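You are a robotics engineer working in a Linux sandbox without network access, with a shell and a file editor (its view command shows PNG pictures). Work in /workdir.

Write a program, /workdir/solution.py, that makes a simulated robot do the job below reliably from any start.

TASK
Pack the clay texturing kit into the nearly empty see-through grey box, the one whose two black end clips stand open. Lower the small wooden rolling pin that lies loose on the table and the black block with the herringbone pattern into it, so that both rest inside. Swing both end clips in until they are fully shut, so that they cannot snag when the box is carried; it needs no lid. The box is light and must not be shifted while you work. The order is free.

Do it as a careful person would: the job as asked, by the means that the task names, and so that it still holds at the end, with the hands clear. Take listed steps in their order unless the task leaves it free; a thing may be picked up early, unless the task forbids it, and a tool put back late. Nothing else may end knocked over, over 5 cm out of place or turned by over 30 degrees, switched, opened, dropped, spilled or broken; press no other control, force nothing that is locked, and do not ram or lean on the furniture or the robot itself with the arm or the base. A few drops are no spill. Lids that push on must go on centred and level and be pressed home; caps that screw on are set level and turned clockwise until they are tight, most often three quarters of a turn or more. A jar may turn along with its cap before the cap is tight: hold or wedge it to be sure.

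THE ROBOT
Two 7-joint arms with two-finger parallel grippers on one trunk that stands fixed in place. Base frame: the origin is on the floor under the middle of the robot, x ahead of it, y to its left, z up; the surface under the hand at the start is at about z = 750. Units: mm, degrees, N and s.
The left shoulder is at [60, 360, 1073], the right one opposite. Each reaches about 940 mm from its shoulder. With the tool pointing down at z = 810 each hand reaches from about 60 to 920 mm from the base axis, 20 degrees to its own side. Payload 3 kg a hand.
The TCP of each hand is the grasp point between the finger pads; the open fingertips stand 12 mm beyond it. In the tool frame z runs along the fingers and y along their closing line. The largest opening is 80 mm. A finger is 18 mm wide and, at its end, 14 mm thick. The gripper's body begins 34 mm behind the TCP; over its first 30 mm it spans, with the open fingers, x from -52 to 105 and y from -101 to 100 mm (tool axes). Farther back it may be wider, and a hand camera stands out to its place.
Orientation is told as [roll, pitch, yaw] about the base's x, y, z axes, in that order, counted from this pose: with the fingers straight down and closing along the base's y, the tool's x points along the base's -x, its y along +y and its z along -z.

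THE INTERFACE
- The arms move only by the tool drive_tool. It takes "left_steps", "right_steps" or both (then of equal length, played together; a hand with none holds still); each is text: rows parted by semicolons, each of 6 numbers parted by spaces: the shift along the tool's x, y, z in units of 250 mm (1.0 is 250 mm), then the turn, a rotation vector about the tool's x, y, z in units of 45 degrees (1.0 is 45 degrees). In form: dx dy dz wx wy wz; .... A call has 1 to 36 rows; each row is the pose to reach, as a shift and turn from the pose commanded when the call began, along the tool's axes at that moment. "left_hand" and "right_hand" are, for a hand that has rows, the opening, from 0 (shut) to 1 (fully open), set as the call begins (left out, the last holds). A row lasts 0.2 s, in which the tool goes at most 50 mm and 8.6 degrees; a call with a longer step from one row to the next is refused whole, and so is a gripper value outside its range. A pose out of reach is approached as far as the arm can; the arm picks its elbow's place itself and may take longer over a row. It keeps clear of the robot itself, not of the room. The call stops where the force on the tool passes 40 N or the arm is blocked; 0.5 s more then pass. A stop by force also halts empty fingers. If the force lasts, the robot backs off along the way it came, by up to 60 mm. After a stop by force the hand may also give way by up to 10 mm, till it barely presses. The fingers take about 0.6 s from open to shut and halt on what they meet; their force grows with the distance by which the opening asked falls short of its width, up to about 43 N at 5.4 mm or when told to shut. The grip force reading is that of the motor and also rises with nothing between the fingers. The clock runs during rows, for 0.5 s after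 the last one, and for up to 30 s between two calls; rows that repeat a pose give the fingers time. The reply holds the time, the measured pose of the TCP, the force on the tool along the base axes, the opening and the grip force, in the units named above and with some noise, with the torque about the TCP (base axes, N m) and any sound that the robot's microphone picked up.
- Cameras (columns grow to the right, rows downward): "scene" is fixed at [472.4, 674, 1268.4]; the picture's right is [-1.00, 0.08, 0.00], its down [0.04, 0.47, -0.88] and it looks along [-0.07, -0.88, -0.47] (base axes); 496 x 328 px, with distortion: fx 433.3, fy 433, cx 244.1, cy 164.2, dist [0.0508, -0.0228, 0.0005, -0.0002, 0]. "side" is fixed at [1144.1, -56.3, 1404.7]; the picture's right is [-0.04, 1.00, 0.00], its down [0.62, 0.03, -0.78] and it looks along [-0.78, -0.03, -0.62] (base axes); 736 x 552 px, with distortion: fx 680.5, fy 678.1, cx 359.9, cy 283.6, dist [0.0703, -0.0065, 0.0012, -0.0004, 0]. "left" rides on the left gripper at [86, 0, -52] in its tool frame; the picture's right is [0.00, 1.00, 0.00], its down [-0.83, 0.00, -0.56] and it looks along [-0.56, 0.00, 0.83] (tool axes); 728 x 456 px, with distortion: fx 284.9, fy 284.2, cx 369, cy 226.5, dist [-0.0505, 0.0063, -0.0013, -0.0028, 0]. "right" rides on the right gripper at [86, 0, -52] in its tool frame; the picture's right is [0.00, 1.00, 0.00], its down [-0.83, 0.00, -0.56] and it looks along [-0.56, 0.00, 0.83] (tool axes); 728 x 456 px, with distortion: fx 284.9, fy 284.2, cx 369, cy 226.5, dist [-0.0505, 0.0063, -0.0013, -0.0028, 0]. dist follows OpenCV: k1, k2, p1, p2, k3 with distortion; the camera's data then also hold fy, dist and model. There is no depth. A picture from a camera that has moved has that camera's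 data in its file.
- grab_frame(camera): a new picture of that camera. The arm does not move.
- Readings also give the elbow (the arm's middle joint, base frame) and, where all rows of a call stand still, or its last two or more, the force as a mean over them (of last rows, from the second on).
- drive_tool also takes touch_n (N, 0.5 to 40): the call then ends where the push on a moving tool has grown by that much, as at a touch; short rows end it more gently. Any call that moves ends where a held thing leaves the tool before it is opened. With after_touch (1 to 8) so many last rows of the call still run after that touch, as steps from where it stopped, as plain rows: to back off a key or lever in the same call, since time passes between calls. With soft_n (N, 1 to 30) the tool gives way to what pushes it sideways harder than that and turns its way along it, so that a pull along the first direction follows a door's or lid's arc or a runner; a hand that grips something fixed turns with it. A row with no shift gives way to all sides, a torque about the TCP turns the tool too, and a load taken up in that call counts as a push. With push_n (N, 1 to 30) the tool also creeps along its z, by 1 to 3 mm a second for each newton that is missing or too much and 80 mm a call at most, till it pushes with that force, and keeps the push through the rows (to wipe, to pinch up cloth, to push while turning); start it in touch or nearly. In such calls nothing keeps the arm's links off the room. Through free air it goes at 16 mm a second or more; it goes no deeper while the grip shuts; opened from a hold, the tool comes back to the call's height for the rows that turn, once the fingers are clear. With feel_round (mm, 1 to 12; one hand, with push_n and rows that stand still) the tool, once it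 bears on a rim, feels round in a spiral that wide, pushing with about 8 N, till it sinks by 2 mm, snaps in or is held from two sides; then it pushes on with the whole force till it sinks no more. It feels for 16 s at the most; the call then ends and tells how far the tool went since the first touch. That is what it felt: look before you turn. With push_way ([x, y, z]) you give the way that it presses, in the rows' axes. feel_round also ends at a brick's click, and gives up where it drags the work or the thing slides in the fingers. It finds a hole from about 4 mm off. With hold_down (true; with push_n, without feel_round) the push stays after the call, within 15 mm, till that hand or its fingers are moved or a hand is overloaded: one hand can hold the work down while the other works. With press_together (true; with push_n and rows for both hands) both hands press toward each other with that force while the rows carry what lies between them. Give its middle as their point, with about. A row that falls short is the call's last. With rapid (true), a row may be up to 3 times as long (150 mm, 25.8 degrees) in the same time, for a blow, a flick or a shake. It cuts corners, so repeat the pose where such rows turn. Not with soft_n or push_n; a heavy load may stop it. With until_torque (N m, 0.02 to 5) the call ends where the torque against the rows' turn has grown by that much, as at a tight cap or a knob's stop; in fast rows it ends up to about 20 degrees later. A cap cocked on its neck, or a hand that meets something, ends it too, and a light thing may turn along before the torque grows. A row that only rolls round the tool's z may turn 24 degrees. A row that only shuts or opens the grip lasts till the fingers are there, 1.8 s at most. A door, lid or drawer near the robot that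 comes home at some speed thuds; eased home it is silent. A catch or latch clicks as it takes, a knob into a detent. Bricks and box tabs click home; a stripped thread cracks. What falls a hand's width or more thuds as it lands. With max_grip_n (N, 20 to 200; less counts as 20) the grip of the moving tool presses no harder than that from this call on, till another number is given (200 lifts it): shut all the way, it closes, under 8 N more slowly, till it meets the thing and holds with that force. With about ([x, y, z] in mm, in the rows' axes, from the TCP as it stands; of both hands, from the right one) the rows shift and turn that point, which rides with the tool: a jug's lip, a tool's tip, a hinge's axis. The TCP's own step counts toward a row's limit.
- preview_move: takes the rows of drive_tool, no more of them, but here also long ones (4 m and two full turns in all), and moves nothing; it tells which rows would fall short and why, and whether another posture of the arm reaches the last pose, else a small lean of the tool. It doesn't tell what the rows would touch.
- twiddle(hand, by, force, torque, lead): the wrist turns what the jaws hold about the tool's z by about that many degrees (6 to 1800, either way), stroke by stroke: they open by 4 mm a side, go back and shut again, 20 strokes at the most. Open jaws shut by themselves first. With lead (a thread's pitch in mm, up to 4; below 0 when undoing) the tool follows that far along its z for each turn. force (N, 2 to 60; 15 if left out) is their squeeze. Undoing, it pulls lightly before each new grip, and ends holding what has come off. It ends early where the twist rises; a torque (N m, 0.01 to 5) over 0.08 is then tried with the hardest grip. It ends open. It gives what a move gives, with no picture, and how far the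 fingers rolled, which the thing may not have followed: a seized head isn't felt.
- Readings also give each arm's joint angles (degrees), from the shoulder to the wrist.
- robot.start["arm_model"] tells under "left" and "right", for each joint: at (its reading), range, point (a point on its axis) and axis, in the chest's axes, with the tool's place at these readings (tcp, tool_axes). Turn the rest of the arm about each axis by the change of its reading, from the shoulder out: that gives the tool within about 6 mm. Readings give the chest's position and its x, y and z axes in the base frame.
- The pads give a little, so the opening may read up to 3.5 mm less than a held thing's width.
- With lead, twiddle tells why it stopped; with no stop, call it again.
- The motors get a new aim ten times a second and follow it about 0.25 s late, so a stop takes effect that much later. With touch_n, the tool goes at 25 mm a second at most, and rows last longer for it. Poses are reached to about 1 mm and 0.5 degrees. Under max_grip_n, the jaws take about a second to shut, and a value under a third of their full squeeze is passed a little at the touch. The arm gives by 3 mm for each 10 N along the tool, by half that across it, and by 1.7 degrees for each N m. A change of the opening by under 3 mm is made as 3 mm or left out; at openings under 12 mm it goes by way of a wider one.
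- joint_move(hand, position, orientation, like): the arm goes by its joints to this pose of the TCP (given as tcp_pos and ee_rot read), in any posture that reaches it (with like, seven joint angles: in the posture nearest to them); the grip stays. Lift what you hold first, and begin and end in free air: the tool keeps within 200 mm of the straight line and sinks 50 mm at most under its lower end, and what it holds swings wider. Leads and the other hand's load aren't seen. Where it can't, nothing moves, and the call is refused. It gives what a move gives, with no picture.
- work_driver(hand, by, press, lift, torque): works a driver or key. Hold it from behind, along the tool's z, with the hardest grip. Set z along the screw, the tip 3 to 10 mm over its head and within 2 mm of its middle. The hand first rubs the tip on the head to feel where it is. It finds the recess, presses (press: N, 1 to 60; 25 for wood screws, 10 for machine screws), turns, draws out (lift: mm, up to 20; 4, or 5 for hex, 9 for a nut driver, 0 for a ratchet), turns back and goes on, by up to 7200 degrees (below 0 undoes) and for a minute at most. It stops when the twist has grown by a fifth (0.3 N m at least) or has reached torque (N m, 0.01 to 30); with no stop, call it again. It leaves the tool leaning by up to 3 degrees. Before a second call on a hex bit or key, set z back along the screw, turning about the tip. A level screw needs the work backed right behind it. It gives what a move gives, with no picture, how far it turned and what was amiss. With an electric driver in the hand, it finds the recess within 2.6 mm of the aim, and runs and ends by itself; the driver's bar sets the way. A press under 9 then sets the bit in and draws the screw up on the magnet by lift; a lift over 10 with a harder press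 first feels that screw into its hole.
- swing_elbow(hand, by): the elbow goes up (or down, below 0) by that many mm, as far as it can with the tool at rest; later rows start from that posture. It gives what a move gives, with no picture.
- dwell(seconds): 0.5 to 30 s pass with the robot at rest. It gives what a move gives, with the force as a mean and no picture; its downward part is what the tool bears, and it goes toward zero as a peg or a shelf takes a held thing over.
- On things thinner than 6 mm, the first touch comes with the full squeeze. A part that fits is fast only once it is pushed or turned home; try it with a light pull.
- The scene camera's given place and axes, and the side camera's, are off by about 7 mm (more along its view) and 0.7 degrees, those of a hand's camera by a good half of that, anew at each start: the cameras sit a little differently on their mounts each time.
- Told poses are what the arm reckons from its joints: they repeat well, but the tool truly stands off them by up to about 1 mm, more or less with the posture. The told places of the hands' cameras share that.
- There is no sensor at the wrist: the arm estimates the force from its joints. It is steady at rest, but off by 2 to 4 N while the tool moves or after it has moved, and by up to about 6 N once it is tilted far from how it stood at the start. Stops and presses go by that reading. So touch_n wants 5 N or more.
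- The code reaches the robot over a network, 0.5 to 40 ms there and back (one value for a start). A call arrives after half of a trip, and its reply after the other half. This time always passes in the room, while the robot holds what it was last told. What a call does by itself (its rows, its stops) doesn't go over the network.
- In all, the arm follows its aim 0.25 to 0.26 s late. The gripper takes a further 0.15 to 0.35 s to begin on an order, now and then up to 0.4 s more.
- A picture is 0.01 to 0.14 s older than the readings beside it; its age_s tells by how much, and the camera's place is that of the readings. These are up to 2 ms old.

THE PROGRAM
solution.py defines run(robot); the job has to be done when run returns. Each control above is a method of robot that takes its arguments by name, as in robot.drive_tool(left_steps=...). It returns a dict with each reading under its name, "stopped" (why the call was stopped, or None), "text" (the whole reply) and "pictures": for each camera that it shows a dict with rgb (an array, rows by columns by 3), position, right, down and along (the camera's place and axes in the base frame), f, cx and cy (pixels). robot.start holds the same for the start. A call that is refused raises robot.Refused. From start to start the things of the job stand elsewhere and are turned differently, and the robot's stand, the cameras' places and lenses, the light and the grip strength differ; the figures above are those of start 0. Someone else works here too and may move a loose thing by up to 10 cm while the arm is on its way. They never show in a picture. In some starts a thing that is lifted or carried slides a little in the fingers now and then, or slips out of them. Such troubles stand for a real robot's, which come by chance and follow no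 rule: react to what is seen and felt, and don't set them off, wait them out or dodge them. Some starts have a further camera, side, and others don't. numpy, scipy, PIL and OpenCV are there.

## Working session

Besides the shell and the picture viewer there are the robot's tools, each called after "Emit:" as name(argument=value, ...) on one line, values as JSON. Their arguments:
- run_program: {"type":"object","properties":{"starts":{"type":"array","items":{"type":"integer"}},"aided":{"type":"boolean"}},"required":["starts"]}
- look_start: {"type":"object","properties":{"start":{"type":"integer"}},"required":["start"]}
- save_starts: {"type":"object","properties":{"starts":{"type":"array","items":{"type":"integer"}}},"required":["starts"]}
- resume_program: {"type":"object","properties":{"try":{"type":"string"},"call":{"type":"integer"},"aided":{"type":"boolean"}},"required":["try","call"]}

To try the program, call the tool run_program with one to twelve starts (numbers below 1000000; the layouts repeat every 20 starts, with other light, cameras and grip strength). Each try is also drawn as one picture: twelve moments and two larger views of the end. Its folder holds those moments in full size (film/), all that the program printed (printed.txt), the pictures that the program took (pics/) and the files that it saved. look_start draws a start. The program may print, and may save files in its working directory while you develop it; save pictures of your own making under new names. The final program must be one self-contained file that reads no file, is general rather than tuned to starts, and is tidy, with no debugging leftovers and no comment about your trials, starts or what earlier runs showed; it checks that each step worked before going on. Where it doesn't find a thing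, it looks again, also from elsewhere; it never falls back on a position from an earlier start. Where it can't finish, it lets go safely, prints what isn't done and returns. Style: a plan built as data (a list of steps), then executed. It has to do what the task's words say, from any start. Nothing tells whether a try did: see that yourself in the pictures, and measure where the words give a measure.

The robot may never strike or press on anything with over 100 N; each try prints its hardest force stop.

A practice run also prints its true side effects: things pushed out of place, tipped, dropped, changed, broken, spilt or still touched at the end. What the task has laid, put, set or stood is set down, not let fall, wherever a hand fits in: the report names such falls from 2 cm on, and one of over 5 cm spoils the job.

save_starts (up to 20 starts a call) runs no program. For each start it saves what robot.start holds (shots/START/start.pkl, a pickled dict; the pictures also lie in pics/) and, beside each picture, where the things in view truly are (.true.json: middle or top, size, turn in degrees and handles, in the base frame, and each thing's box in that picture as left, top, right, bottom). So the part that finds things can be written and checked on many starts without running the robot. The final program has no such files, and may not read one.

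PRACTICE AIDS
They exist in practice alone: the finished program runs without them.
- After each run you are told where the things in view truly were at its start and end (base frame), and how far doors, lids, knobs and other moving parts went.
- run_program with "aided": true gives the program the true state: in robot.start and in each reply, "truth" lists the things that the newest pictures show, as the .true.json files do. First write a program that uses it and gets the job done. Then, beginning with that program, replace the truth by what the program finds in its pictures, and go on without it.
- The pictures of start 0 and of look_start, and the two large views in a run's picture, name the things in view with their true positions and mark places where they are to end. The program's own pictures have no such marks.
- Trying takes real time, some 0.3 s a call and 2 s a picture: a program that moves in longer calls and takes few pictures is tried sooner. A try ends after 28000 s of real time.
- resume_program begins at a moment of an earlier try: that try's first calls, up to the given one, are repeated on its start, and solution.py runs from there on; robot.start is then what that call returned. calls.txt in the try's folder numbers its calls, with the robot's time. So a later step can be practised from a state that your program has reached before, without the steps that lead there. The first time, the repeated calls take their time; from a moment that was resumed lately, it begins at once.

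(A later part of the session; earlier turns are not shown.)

Emit:
run_program(starts=[106,114,115,117,119,100,103,110,111,112])

```text
start 106: the program ran to its end; ended at 216 s after 120 calls; force stops 0; side effects: none; picture: runs/014_start106/film.png
truly, at the start (base frame, mm): thick wooden roller middle [790.0, -275.0, 766.0], turned -90.0 degrees; spares box middle [600.0, -50.0, 791.0], turned 0.0 degrees; black pattern block middle [620.0, -350.0, 786.0], turned -90.0 degrees; spares box front clip middle [600.0, -201.0, 821.0], turned to 60.4 degrees (shut 0.0, open 120.0); spares box back clip middle [600.0, 101.0, 821.0], turned to 60.4 degrees (shut 0.0, open 120.0); black kidney rib middle [590.0, 18.0, 756.0]; kitchen scale tare button middle [768.0, 19.0, 769.0], slid to -0.0 (shut 0.0, open 2.0); rubber stamp middle [770.0, 330.0, 789.0], turned -90.0 degrees; kitchen scale middle [850.0, 80.0, 759.0], turned -86.0 degrees; wooden stirring stick middle [800.0, -40.0, 754.0], turned 0.0 degrees; order ticket middle [890.0, 330.0, 751.0], its own corners [[825.0, 372.0, 750.0], [830.0, 282.0, 750.0], [955.0, 288.0, 750.0], [950.0, 378.0, 750.0]], 100% lying open
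truly, at the end (base frame, mm): thick wooden roller middle [601.0, -39.0, 770.0], turned 0.0 degrees; spares box middle [600.0, -50.0, 791.0], turned 0.0 degrees; black pattern block middle [600.0, -104.0, 790.0], turned 180.0 degrees; spares box front clip middle [600.0, -188.0, 829.0], turned to 0.0 degrees (shut 0.0, open 120.0); spares box back clip middle [600.0, 88.0, 829.0], turned to 0.0 degrees (shut 0.0, open 120.0)
truly, parts that move: spares box front clip turns from 0 (shut) to 120 (open) degrees: 60.4 at the start, 0 to 60.4 on the way, 0 at the end; spares box back clip turns from 0 (shut) to 120 (open) degrees: 60.4 at the start, 0 to 60.5 on the way, 0 at the end; kitchen scale tare button slides from 0 (shut) to 2 (open) mm: -0 at the start, -0 to -0 on the way, -0 at the end; lilac turntable turns from 0 (shut) to 360 (open) degrees: -0 at the start, -0 to -0 on the way, -0 at the end
done: find and measure the box
done: lay the rolling pin in the box
done: set the block in the box
done: shut the clip at the block's end
done: shut the clip at the other end
done: see that the rolling pin is still inside
done: see that the block is still inside
done: take the hands away

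start 114: the program ran to its end; ended at 226 s after 127 calls; force stops 0; side effects: none; picture: runs/014_start114/film.png
truly, at the start (base frame, mm): thick wooden roller middle [790.0, -225.0, 766.0], turned -90.0 degrees; spares box middle [600.0, 0.0, 791.0], turned 0.0 degrees; black pattern block middle [620.0, -300.0, 786.0], turned -90.0 degrees; spares box front clip middle [600.0, -151.0, 821.0], turned to 60.4 degrees (shut 0.0, open 120.0); spares box back clip middle [600.0, 151.0, 821.0], turned to 60.4 degrees (shut 0.0, open 120.0); black kidney rib middle [590.0, 68.0, 756.0]; kitchen scale tare button middle [768.0, 69.0, 769.0], slid to -0.0 (shut 0.0, open 2.0)
truly, at the end (base frame, mm): thick wooden roller middle [600.0, 10.0, 770.0], turned 1.0 degrees; spares box middle [600.0, 0.0, 791.0], turned 0.0 degrees; black pattern block middle [600.0, -55.0, 790.0], turned -180.0 degrees; spares box front clip middle [600.0, -138.0, 829.0], turned to 0.0 degrees (shut 0.0, open 120.0); spares box back clip middle [600.0, 138.0, 829.0], turned to 0.0 degrees (shut 0.0, open 120.0)
truly, parts that move: spares box front clip turns from 0 (shut) to 120 (open) degrees: 60.4 at the start, 0 to 60.4 on the way, 0 at the end; spares box back clip turns from 0 (shut) to 120 (open) degrees: 60.4 at the start, 0 to 60.5 on the way, 0 at the end; kitchen scale tare button slides from 0 (shut) to 2 (open) mm: -0 at the start, -0 to -0 on the way, -0 at the end; lilac turntable turns from 0 (shut) to 360 (open) degrees: -0 at the start, -0 to -0 on the way, -0 at the end
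done: find and measure the box
done: lay the rolling pin in the box
trying again: the block is no longer where it was seen
done: set the block in the box
done: shut the clip at the block's end
done: shut the clip at the other end
done: see that the rolling pin is still inside
done: see that the block is still inside
done: take the hands away

start 115: the program ran to its end; ended at 211 s after 119 calls; force stops 0; side effects: none; picture: runs/014_start115/film.png
truly, at the start (base frame, mm): thick wooden roller middle [690.0, -225.0, 766.0], turned -90.0 degrees; spares box middle [500.0, 0.0, 791.0], turned 0.0 degrees; black pattern block middle [520.0, -300.0, 786.0], turned -90.0 degrees; spares box front clip middle [500.0, -151.0, 821.0], turned to 60.4 degrees (shut 0.0, open 120.0); spares box back clip middle [500.0, 151.0, 821.0], turned to 60.4 degrees (shut 0.0, open 120.0); kitchen scale tare button middle [668.0, 69.0, 769.0], slid to -0.0 (shut 0.0, open 2.0); black kidney rib middle [490.0, 68.0, 756.0]; rubber stamp middle [670.0, 380.0, 789.0], turned -90.0 degrees; kitchen scale middle [750.0, 130.0, 759.0], turned -86.0 degrees; wooden stirring stick middle [700.0, 10.0, 754.0], turned 0.0 degrees
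truly, at the end (base frame, mm): thick wooden roller middle [499.0, 9.0, 770.0], turned 0.0 degrees; spares box middle [500.0, 0.0, 791.0], turned 0.0 degrees; black pattern block middle [500.0, -55.0, 790.0], turned -180.0 degrees; spares box front clip middle [500.0, -138.0, 829.0], turned to 0.0 degrees (shut 0.0, open 120.0); spares box back clip middle [500.0, 138.0, 829.0], turned to 0.0 degrees (shut 0.0, open 120.0); rubber stamp middle [670.0, 380.0, 789.0], turned -90.0 degrees
truly, parts that move: spares box front clip turns from 0 (shut) to 120 (open) degrees: 60.4 at the start, 0 to 60.4 on the way, 0 at the end; spares box back clip turns from 0 (shut) to 120 (open) degrees: 60.4 at the start, 0 to 60.5 on the way, 0 at the end; kitchen scale tare button slides from 0 (shut) to 2 (open) mm: -0 at the start, -0 to -0 on the way, -0 at the end; lilac turntable turns from 0 (shut) to 360 (open) degrees: -0 at the start, -0 to -0 on the way, -0 at the end
done: find and measure the box
done: lay the rolling pin in the box
done: set the block in the box
done: shut the clip at the block's end
done: shut the clip at the other end
done: see that the rolling pin is still inside
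done: see that the block is still inside
done: take the hands away

start 117: the program ran to its end; ended at 230 s after 135 calls; force stops 0; side effects: none; picture: runs/014_start117/film.png
truly, at the start (base frame, mm): thick wooden roller middle [690.0, -175.0, 766.0], turned -90.0 degrees; spares box middle [500.0, 50.0, 791.0], turned 0.0 degrees; black pattern block middle [520.0, -250.0, 786.0], turned -90.0 degrees; spares box front clip middle [500.0, -101.0, 821.0], turned to 60.4 degrees (shut 0.0, open 120.0); spares box back clip middle [500.0, 201.0, 821.0], turned to 60.4 degrees (shut 0.0, open 120.0); black kidney rib middle [490.0, 118.0, 756.0]; black paint cup middle [850.0, -230.0, 778.0], turned -90.0 degrees; kitchen scale tare button middle [668.0, 119.0, 769.0], slid to -0.0 (shut 0.0, open 2.0); mixing cup middle [820.0, -30.0, 778.0], turned -90.0 degrees; leopard spotted pot middle [747.0, -537.0, 845.0], turned -90.0 degrees; wooden stirring stick middle [700.0, 60.0, 754.0], turned 0.0 degrees; blue paint cup middle [910.0, -140.0, 778.0], turned -90.0 degrees; kitchen scale middle [750.0, 180.0, 759.0], turned -86.0 degrees
truly, at the end (base frame, mm): thick wooden roller middle [500.0, 62.0, 770.0], turned -1.0 degrees; spares box middle [500.0, 50.0, 791.0], turned 0.0 degrees; black pattern block middle [500.0, -5.0, 790.0], turned -180.0 degrees; spares box front clip middle [500.0, -88.0, 829.0], turned to 0.0 degrees (shut 0.0, open 120.0); spares box back clip middle [500.0, 188.0, 829.0], turned to 0.0 degrees (shut 0.0, open 120.0); rubber stamp middle [670.0, 430.0, 789.0], turned -90.0 degrees; leopard spotted pot middle [747.0, -537.0, 845.0], turned -90.0 degrees; black kidney rib middle [490.0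, 118.0, 756.0]
truly, parts that move: spares box front clip turns from 0 (shut) to 120 (open) degrees: 60.4 at the start, -0 to 60.4 on the way, 0 at the end; spares box back clip turns from 0 (shut) to 120 (open) degrees: 60.4 at the start, 0 to 60.5 on the way, 0 at the end; kitchen scale tare button slides from 0 (shut) to 2 (open) mm: -0 at the start, -0 to -0 on the way, -0 at the end; lilac turntable turns from 0 (shut) to 360 (open) degrees: -0 at the start, -0 to -0 on the way, -0 at the end
done: find and measure the box
done: lay the rolling pin in the box
trying again: the right hand was stopped: stopped in row 9 (right hand): the held thing left the tool; the commanded pose is now the measured one
done: set the block in the box
done: shut the clip at the block's end
done: shut the clip at the other end
done: see that the rolling pin is still inside
done: see that the block is still inside
done: take the hands away

start 119: the program ran to its end; ended at 210 s after 117 calls; force stops 0; side effects: none; picture: runs/014_start119/film.png
truly, at the start (base frame, mm): thick wooden roller middle [790.0, -175.0, 766.0], turned -90.0 degrees; spares box middle [600.0, 50.0, 791.0], turned 0.0 degrees; black pattern block middle [620.0, -250.0, 786.0], turned -90.0 degrees; spares box front clip middle [600.0, -101.0, 821.0], turned to 60.4 degrees (shut 0.0, open 120.0); spares box back clip middle [600.0, 201.0, 821.0], turned to 60.4 degrees (shut 0.0, open 120.0); black kidney rib middle [590.0, 118.0, 756.0]; kitchen scale tare button middle [768.0, 119.0, 769.0], slid to -0.0 (shut 0.0, open 2.0); leopard spotted pot middle [847.0, -537.0, 845.0], turned -90.0 degrees
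truly, at the end (base frame, mm): thick wooden roller middle [601.0, 60.0, 770.0], turned 0.0 degrees; spares box middle [600.0, 50.0, 791.0], turned 0.0 degrees; black pattern block middle [599.0, -5.0, 790.0], turned -180.0 degrees; spares box front clip middle [600.0, -88.0, 829.0], turned to 0.0 degrees (shut 0.0, open 120.0); spares box back clip middle [600.0, 188.0, 829.0], turned to 0.0 degrees (shut 0.0, open 120.0)
truly, parts that move: spares box front clip turns from 0 (shut) to 120 (open) degrees: 60.4 at the start, 0 to 60.4 on the way, 0 at the end; spares box back clip turns from 0 (shut) to 120 (open) degrees: 60.4 at the start, 0 to 60.5 on the way, 0 at the end; kitchen scale tare button slides from 0 (shut) to 2 (open) mm: -0 at the start, -0 to -0 on the way, -0 at the end; lilac turntable turns from 0 (shut) to 360 (open) degrees: -0 at the start, -0 to -0 on the way, -0 at the end
done: find and measure the box
done: lay the rolling pin in the box
done: set the block in the box
done: shut the clip at the block's end
done: shut the clip at the other end
done: see that the rolling pin is still inside
done: see that the block is still inside
done: take the hands away

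start 100: the program ran to its end; ended at 258 s after 145 calls; force stops 0; side effects: none; picture: runs/014_start100/film.png
truly, at the start (base frame, mm): thick wooden roller middle [690.0, -175.0, 766.0], turned -90.0 degrees; spares box middle [500.0, 50.0, 791.0], turned 0.0 degrees; black pattern block middle [520.0, -250.0, 786.0], turned -90.0 degrees; spares box front clip middle [500.0, -101.0, 821.0], turned to 60.4 degrees (shut 0.0, open 120.0); spares box back clip middle [500.0, 201.0, 821.0], turned to 60.4 degrees (shut 0.0, open 120.0); leopard spotted pot middle [747.0, -537.0, 845.0], turned -90.0 degrees; kitchen scale tare button middle [668.0, 119.0, 769.0], slid to -0.0 (shut 0.0, open 2.0); kitchen scale middle [750.0, 180.0, 759.0], turned -86.0 degrees; lilac turntable middle [739.0, -554.0, 782.0], turned to -0.0 degrees (shut 0.0, open 360.0); rubber stamp middle [670.0, 430.0, 789.0], turned -90.0 degrees; banding wheel middle [739.0, -554.0, 761.0], turned -90.0 degrees; black kidney rib middle [490.0, 118.0, 756.0]; wooden stirring stick middle [700.0, 60.0, 754.0], turned 0.0 degrees; black paint cup middle [850.0, -230.0, 778.0], turned -90.0 degrees
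truly, at the end (base frame, mm): thick wooden roller middle [500.0, 61.0, 770.0], turned 0.0 degrees; spares box middle [500.0, 50.0, 791.0], turned 0.0 degrees; black pattern block middle [500.0, -5.0, 790.0], turned -180.0 degrees; spares box front clip middle [500.0, -88.0, 829.0], turned to 0.0 degrees (shut 0.0, open 120.0); spares box back clip middle [500.0, 188.0, 829.0], turned to 0.0 degrees (shut 0.0, open 120.0); rubber stamp middle [670.0, 430.0, 789.0], turned -90.0 degrees; leopard spotted pot middle [747.0, -537.0, 845.0], turned -90.0 degrees
truly, parts that move: spares box front clip turns from 0 (shut) to 120 (open) degrees: 60.4 at the start, 0 to 60.4 on the way, 0 at the end; spares box back clip turns from 0 (shut) to 120 (open) degrees: 60.4 at the start, 0 to 60.5 on the way, 0 at the end; kitchen scale tare button slides from 0 (shut) to 2 (open) mm: -0 at the start, -0 to -0 on the way, -0 at the end; lilac turntable turns from 0 (shut) to 360 (open) degrees: -0 at the start, -0 to -0 on the way, -0 at the end
done: find and measure the box
done: lay the rolling pin in the box
trying again: the block is no longer where it was seen
trying again: the block has slid down in the fingers
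done: set the block in the box
done: shut the clip at the block's end
done: shut the clip at the other end
done: see that the rolling pin is still inside
done: see that the block is still inside
done: take the hands away

start 103: the program ran to its end; ended at 211 s after 119 calls; force stops 0; side effects: none; picture: runs/014_start103/film.png
truly, at the start (base frame, mm): thick wooden roller middle [690.0, -175.0, 766.0], turned -90.0 degrees; spares box middle [500.0, 50.0, 791.0], turned 0.0 degrees; black pattern block middle [520.0, -250.0, 786.0], turned -90.0 degrees; spares box front clip middle [500.0, -101.0, 821.0], turned to 60.4 degrees (shut 0.0, open 120.0); spares box back clip middle [500.0, 201.0, 821.0], turned to 60.4 degrees (shut 0.0, open 120.0); black paint cup middle [850.0, -230.0, 778.0], turned -90.0 degrees; kitchen scale tare button middle [668.0, 119.0, 769.0], slid to -0.0 (shut 0.0, open 2.0); black kidney rib middle [490.0, 118.0, 756.0]; leopard spotted pot middle [747.0, -537.0, 845.0], turned -90.0 degrees; wooden stirring stick middle [700.0, 60.0, 754.0], turned 0.0 degrees; kitchen scale middle [750.0, 180.0, 759.0], turned -86.0 degrees; mixing cup middle [820.0, -30.0, 778.0], turned -90.0 degrees; blue paint cup middle [910.0, -140.0, 778.0], turned -90.0 degrees; lilac turntable middle [739.0, -554.0, 782.0], turned to -0.0 degrees (shut 0.0, open 360.0); rubber stamp middle [670.0, 430.0, 789.0], turned -90.0 degrees; banding wheel middle [739.0, -554.0, 761.0], turned -90.0 degrees
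truly, at the end (base frame, mm): thick wooden roller middle [501.0, 59.0, 770.0], turned 0.0 degrees; spares box middle [500.0, 50.0, 791.0], turned 0.0 degrees; black pattern block middle [500.0, -5.0, 790.0], turned -180.0 degrees; spares box front clip middle [500.0, -88.0, 829.0], turned to 0.0 degrees (shut 0.0, open 120.0); spares box back clip middle [500.0, 188.0, 829.0], turned to 0.0 degrees (shut 0.0, open 120.0); rubber stamp middle [670.0, 430.0, 789.0], turned -90.0 degrees; leopard spotted pot middle [747.0, -537.0, 845.0], turned -90.0 degrees
truly, parts that move: spares box front clip turns from 0 (shut) to 120 (open) degrees: 60.4 at the start, 0 to 60.4 on the way, 0 at the end; spares box back clip turns from 0 (shut) to 120 (open) degrees: 60.4 at the start, 0 to 60.5 on the way, 0 at the end; kitchen scale tare button slides from 0 (shut) to 2 (open) mm: -0 at the start, -0 to -0 on the way, -0 at the end; lilac turntable turns from 0 (shut) to 360 (open) degrees: -0 at the start, -0 to -0 on the way, -0 at the end
done: find and measure the box
done: lay the rolling pin in the box
done: set the block in the box
done: shut the clip at the block's end
done: shut the clip at the other end
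done: see that the rolling pin is still inside
done: see that the block is still inside
done: take the hands away

start 110: the program ran to its end; ended at 227 s after 127 calls; force stops 0; side effects: none; picture: runs/014_start110/film.png
truly, at the start (base frame, mm): thick wooden roller middle [640.0, -125.0, 766.0], turned -90.0 degrees; spares box middle [450.0, 100.0, 791.0], turned 0.0 degrees; black pattern block middle [470.0, -200.0, 786.0], turned -90.0 degrees; spares box front clip middle [450.0, -51.0, 821.0], turned to 60.4 degrees (shut 0.0, open 120.0); spares box back clip middle [450.0, 251.0, 821.0], turned to 60.4 degrees (shut 0.0, open 120.0); kitchen scale tare button middle [618.0, 169.0, 769.0], slid to -0.0 (shut 0.0, open 2.0); kitchen scale middle [700.0, 230.0, 759.0], turned -86.0 degrees; wooden stirring stick middle [650.0, 110.0, 754.0], turned 0.0 degrees; black kidney rib middle [440.0, 168.0, 756.0]; black paint cup middle [800.0, -180.0, 778.0], turned -90.0 degrees; rubber stamp middle [620.0, 480.0, 789.0], turned -90.0 degrees; blue paint cup middle [860.0, -90.0, 778.0], turned -90.0 degrees; mixing cup middle [770.0, 20.0, 778.0], turned -90.0 degrees; leopard spotted pot middle [697.0, -487.0, 845.0], turned -90.0 degrees; lid middle [1020.0, -90.0, 893.0], turned -70.0 degrees; order ticket middle [740.0, 480.0, 751.0], its own corners [[675.0, 522.0, 750.0], [680.0, 432.0, 750.0], [805.0, 438.0, 750.0], [800.0, 528.0, 750.0]], 100% lying open
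truly, at the end (base frame, mm): thick wooden roller middle [449.0, 109.0, 770.0], turned 0.0 degrees; spares box middle [450.0, 100.0, 791.0], turned 0.0 degrees; black pattern block middle [450.0, 45.0, 790.0], turned 0.0 degrees; spares box front clip middle [450.0, -38.0, 829.0], turned to 0.0 degrees (shut 0.0, open 120.0); spares box back clip middle [450.0, 238.0, 829.0], turned to 0.0 degrees (shut 0.0, open 120.0); rubber stamp middle [620.0, 480.0, 789.0], turned -90.0 degrees; leopard spotted pot middle [697.0, -487.0, 845.0], turned -90.0 degrees; black kidney rib middle [440.0, 168.0, 756.0]; blank tile middle [400.0, -650.0, 754.0], turned -90.0 degrees; lilac turntable middle [689.0, -504.0, 782.0], turned to -0.0 degrees (shut 0.0, open 360.0); banding wheel middle [689.0, -504.0, 761.0], turned -90.0 degrees
truly, parts that move: spares box front clip turns from 0 (shut) to 120 (open) degrees: 60.4 at the start, 0 to 60.4 on the way, 0 at the end; spares box back clip turns from 0 (shut) to 120 (open) degrees: 60.4 at the start, 0 to 60.5 on the way, 0 at the end; kitchen scale tare button slides from 0 (shut) to 2 (open) mm: -0 at the start, -0 to -0 on the way, -0 at the end; lilac turntable turns from 0 (shut) to 360 (open) degrees: -0 at the start, -0 to -0 on the way, -0 at the end
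done: find and measure the box
done: lay the rolling pin in the box
trying again: the block is no longer where it was seen
done: set the block in the box
done: shut the clip at the block's end
done: shut the clip at the other end
done: see that the rolling pin is still inside
done: see that the block is still inside
done: take the hands away

start 111: the program ran to its end; ended at 213 s after 117 calls; force stops 0; side effects: none; picture: runs/014_start111/film.png
truly, at the start (base frame, mm): thick wooden roller middle [790.0, -225.0, 766.0], turned -90.0 degrees; spares box middle [600.0, 0.0, 791.0], turned 0.0 degrees; black pattern block middle [620.0, -300.0, 786.0], turned -90.0 degrees; spares box front clip middle [600.0, -151.0, 821.0], turned to 60.4 degrees (shut 0.0, open 120.0); spares box back clip middle [600.0, 151.0, 821.0], turned to 60.4 degrees (shut 0.0, open 120.0); black kidney rib middle [590.0, 68.0, 756.0]; kitchen scale tare button middle [768.0, 69.0, 769.0], slid to -0.0 (shut 0.0, open 2.0); wooden stirring stick middle [800.0, 10.0, 754.0], turned 0.0 degrees; kitchen scale middle [850.0, 130.0, 759.0], turned -86.0 degrees; rubber stamp middle [770.0, 380.0, 789.0], turned -90.0 degrees
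truly, at the end (base frame, mm): thick wooden roller middle [600.0, 8.0, 770.0], turned 1.0 degrees; spares box middle [600.0, 0.0, 791.0], turned 0.0 degrees; black pattern block middle [600.0, -55.0, 790.0], turned -180.0 degrees; spares box front clip middle [600.0, -138.0, 829.0], turned to 0.0 degrees (shut 0.0, open 120.0); spares box back clip middle [600.0, 138.0, 829.0], turned to 0.0 degrees (shut 0.0, open 120.0)
truly, parts that move: spares box front clip turns from 0 (shut) to 120 (open) degrees: 60.4 at the start, 0 to 60.4 on the way, 0 at the end; spares box back clip turns from 0 (shut) to 120 (open) degrees: 60.4 at the start, 0 to 60.5 on the way, 0 at the end; kitchen scale tare button slides from 0 (shut) to 2 (open) mm: -0 at the start, -0 to -0 on the way, -0 at the end; lilac turntable turns from 0 (shut) to 360 (open) degrees: -0 at the start, -0 to -0 on the way, -0 at the end
done: find and measure the box
done: lay the rolling pin in the box
done: set the block in the box
done: shut the clip at the block's end
done: shut the clip at the other end
done: see that the rolling pin is still inside
done: see that the block is still inside
done: take the hands away

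start 112: the program ran to its end; ended at 211 s after 120 calls; force stops 0; side effects: none; picture: runs/014_start112/film.png
truly, at the start (base frame, mm): thick wooden roller middle [790.0, -75.0, 766.0], turned -90.0 degrees; spares box middle [600.0, 150.0, 791.0], turned 0.0 degrees; black pattern block middle [620.0, -150.0, 786.0], turned -90.0 degrees; spares box front clip middle [600.0, -1.0, 821.0], turned to 60.4 degrees (shut 0.0, open 120.0); spares box back clip middle [600.0, 301.0, 821.0], turned to 60.4 degrees (shut 0.0, open 120.0); black kidney rib middle [590.0, 218.0, 756.0]; kitchen scale tare button middle [768.0, 219.0, 769.0], slid to -0.0 (shut 0.0, open 2.0); rubber stamp middle [770.0, 530.0, 789.0], turned -90.0 degrees; leopard spotted pot middle [847.0, -437.0, 845.0], turned -90.0 degrees
truly, at the end (base frame, mm): thick wooden roller middle [600.0, 160.0, 770.0], turned 0.0 degrees; spares box middle [600.0, 150.0, 791.0], turned 0.0 degrees; black pattern block middle [600.0, 95.0, 790.0], turned -180.0 degrees; spares box front clip middle [600.0, 12.0, 829.0], turned to 0.0 degrees (shut 0.0, open 120.0); spares box back clip middle [600.0, 288.0, 829.0], turned to 0.0 degrees (shut 0.0, open 120.0); blank tile middle [550.0, -600.0, 754.0], turned -90.0 degrees; black kidney rib middle [590.0, 218.0, 756.0]
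truly, parts that move: spares box front clip turns from 0 (shut) to 120 (open) degrees: 60.4 at the start, 0 to 60.4 on the way, 0 at the end; spares box back clip turns from 0 (shut) to 120 (open) degrees: 60.4 at the start, 0 to 60.5 on the way, 0 at the end; kitchen scale tare button slides from 0 (shut) to 2 (open) mm: -0 at the start, -0 to -0 on the way, -0 at the end; lilac turntable turns from 0 (shut) to 360 (open) degrees: -0 at the start, -0 to -0 on the way, -0 at the end
done: find and measure the box
done: lay the rolling pin in the box
done: set the block in the box
done: shut the clip at the block's end
done: shut the clip at the other end
done: see that the rolling pin is still inside
done: see that the block is still inside
done: take the hands away
```

View /workdir/runs/014_start117/film.png

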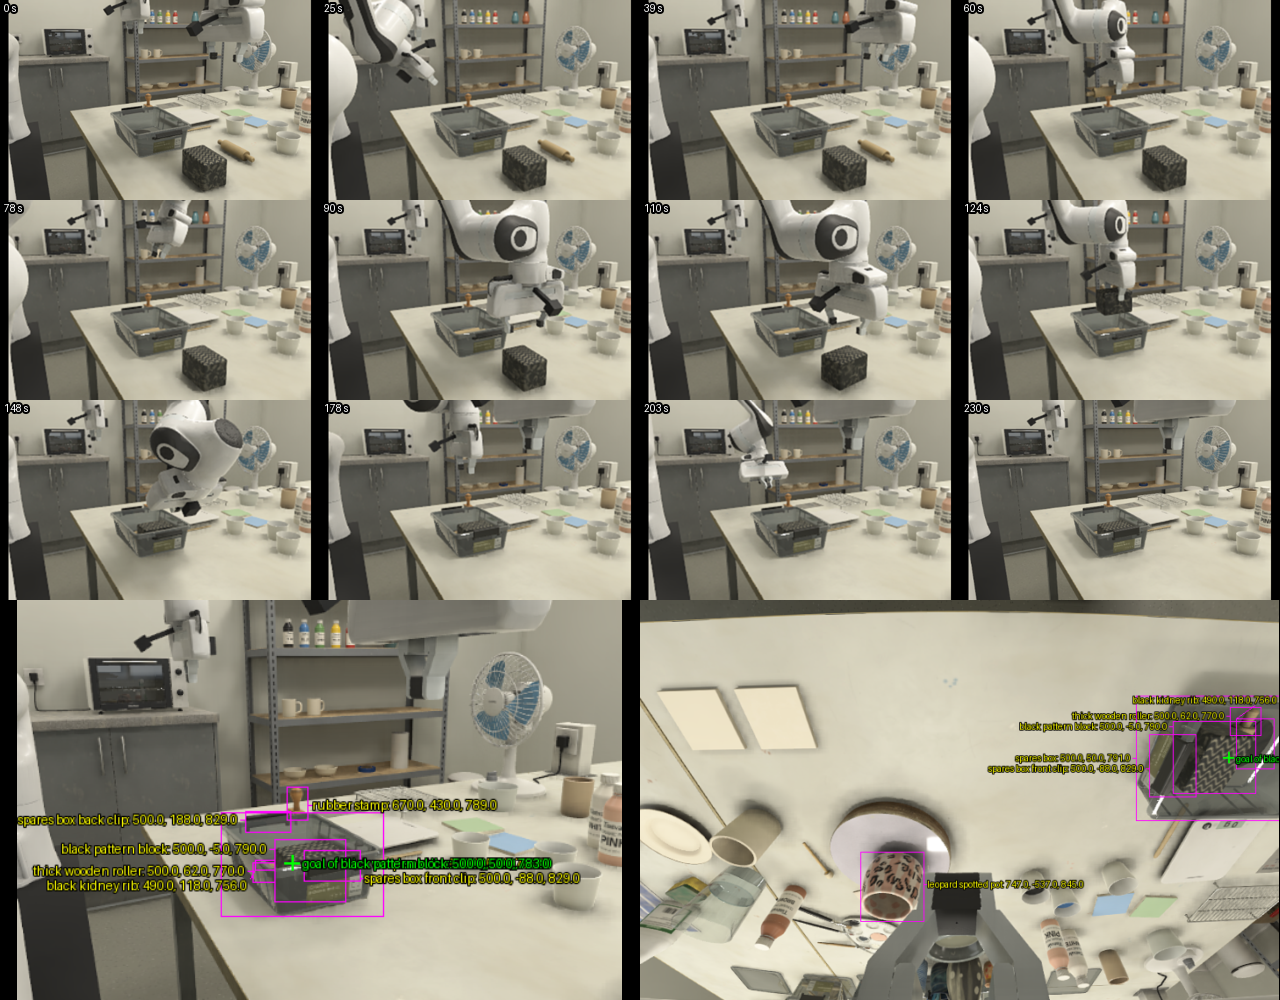

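```bash
cd /workdir && sed -n 40,85p runs/014_start117/calls.txt | cut -c1-170; ls runs/014_start117 runs/014_start117/pics | head -60
```

```text
40 70.5 s drive_tool
41 72.3 s drive_tool
42 75.6 s drive_tool
43 75.6 s preview_move
44 77.5 s drive_tool
45 77.5 s grab_frame
46 78.6 s preview_move
47 81.5 s drive_tool
48 81.5 s grab_frame
49 82.5 s preview_move
50 84.5 s drive_tool
51 90.2 s drive_tool
52 90.2 s grab_frame
53 91.7 s drive_tool
54 91.8 s grab_frame
55 94.4 s drive_tool
56 94.5 s grab_frame
57 96.7 s drive_tool
58 98.2 s drive_tool
59 98.2 s grab_frame
60 100.4 s drive_tool
61 100.4 s preview_move
62 102.6 s drive_tool
63 102.6 s preview_move
64 104.5 s drive_tool
65 104.5 s grab_frame
66 105.8 s preview_move
67 107.9 s drive_tool
68 110.5 s drive_tool
69 110.5 s grab_frame
70 112.0 s drive_tool
71 112.1 s grab_frame
72 114.7 s drive_tool
73 114.7 s grab_frame
74 117.0 s drive_tool
75 118.5 s drive_tool
76 118.5 s grab_frame
77 120.7 s drive_tool
78 120.7 s preview_move
79 124.0 s drive_tool
80 124.0 s grab_frame
81 125.0 s drive_tool
82 129.1 s drive_tool
83 129.1 s grab_frame
84 130.1 s drive_tool
85 132.9 s drive_tool
runs/014_start117:
calls.txt
film
film.png
pics
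printed.txt
solution.py

runs/014_start117/pics:
000_left.json
000_left.png
000_right.json
000_right.png
000_scene.json
000_scene.png
000_side.json
000_side.png
004_right.json
004_right.png
008_right.json
008_right.png
012_right.json
012_right.png
015_right.json
015_right.png
019_right.json
019_right.png
024_right.json
024_right.png
030_right.json
030_right.png
032_right.json
032_right.png
034_right.json
034_right.png
038_right.json
038_right.png
043_right.json
043_right.png
047_right.json
047_right.png
056_right.json
056_right.png
059_right.json
059_right.png
065_right.json
065_right.png
067_right.json
067_right.png
069_right.json
069_right.png
073_right.json
073_right.png
080_right.json
080_right.png
085_right.json
085_right.png
087_right.json
087_right.png
089_right.json
```

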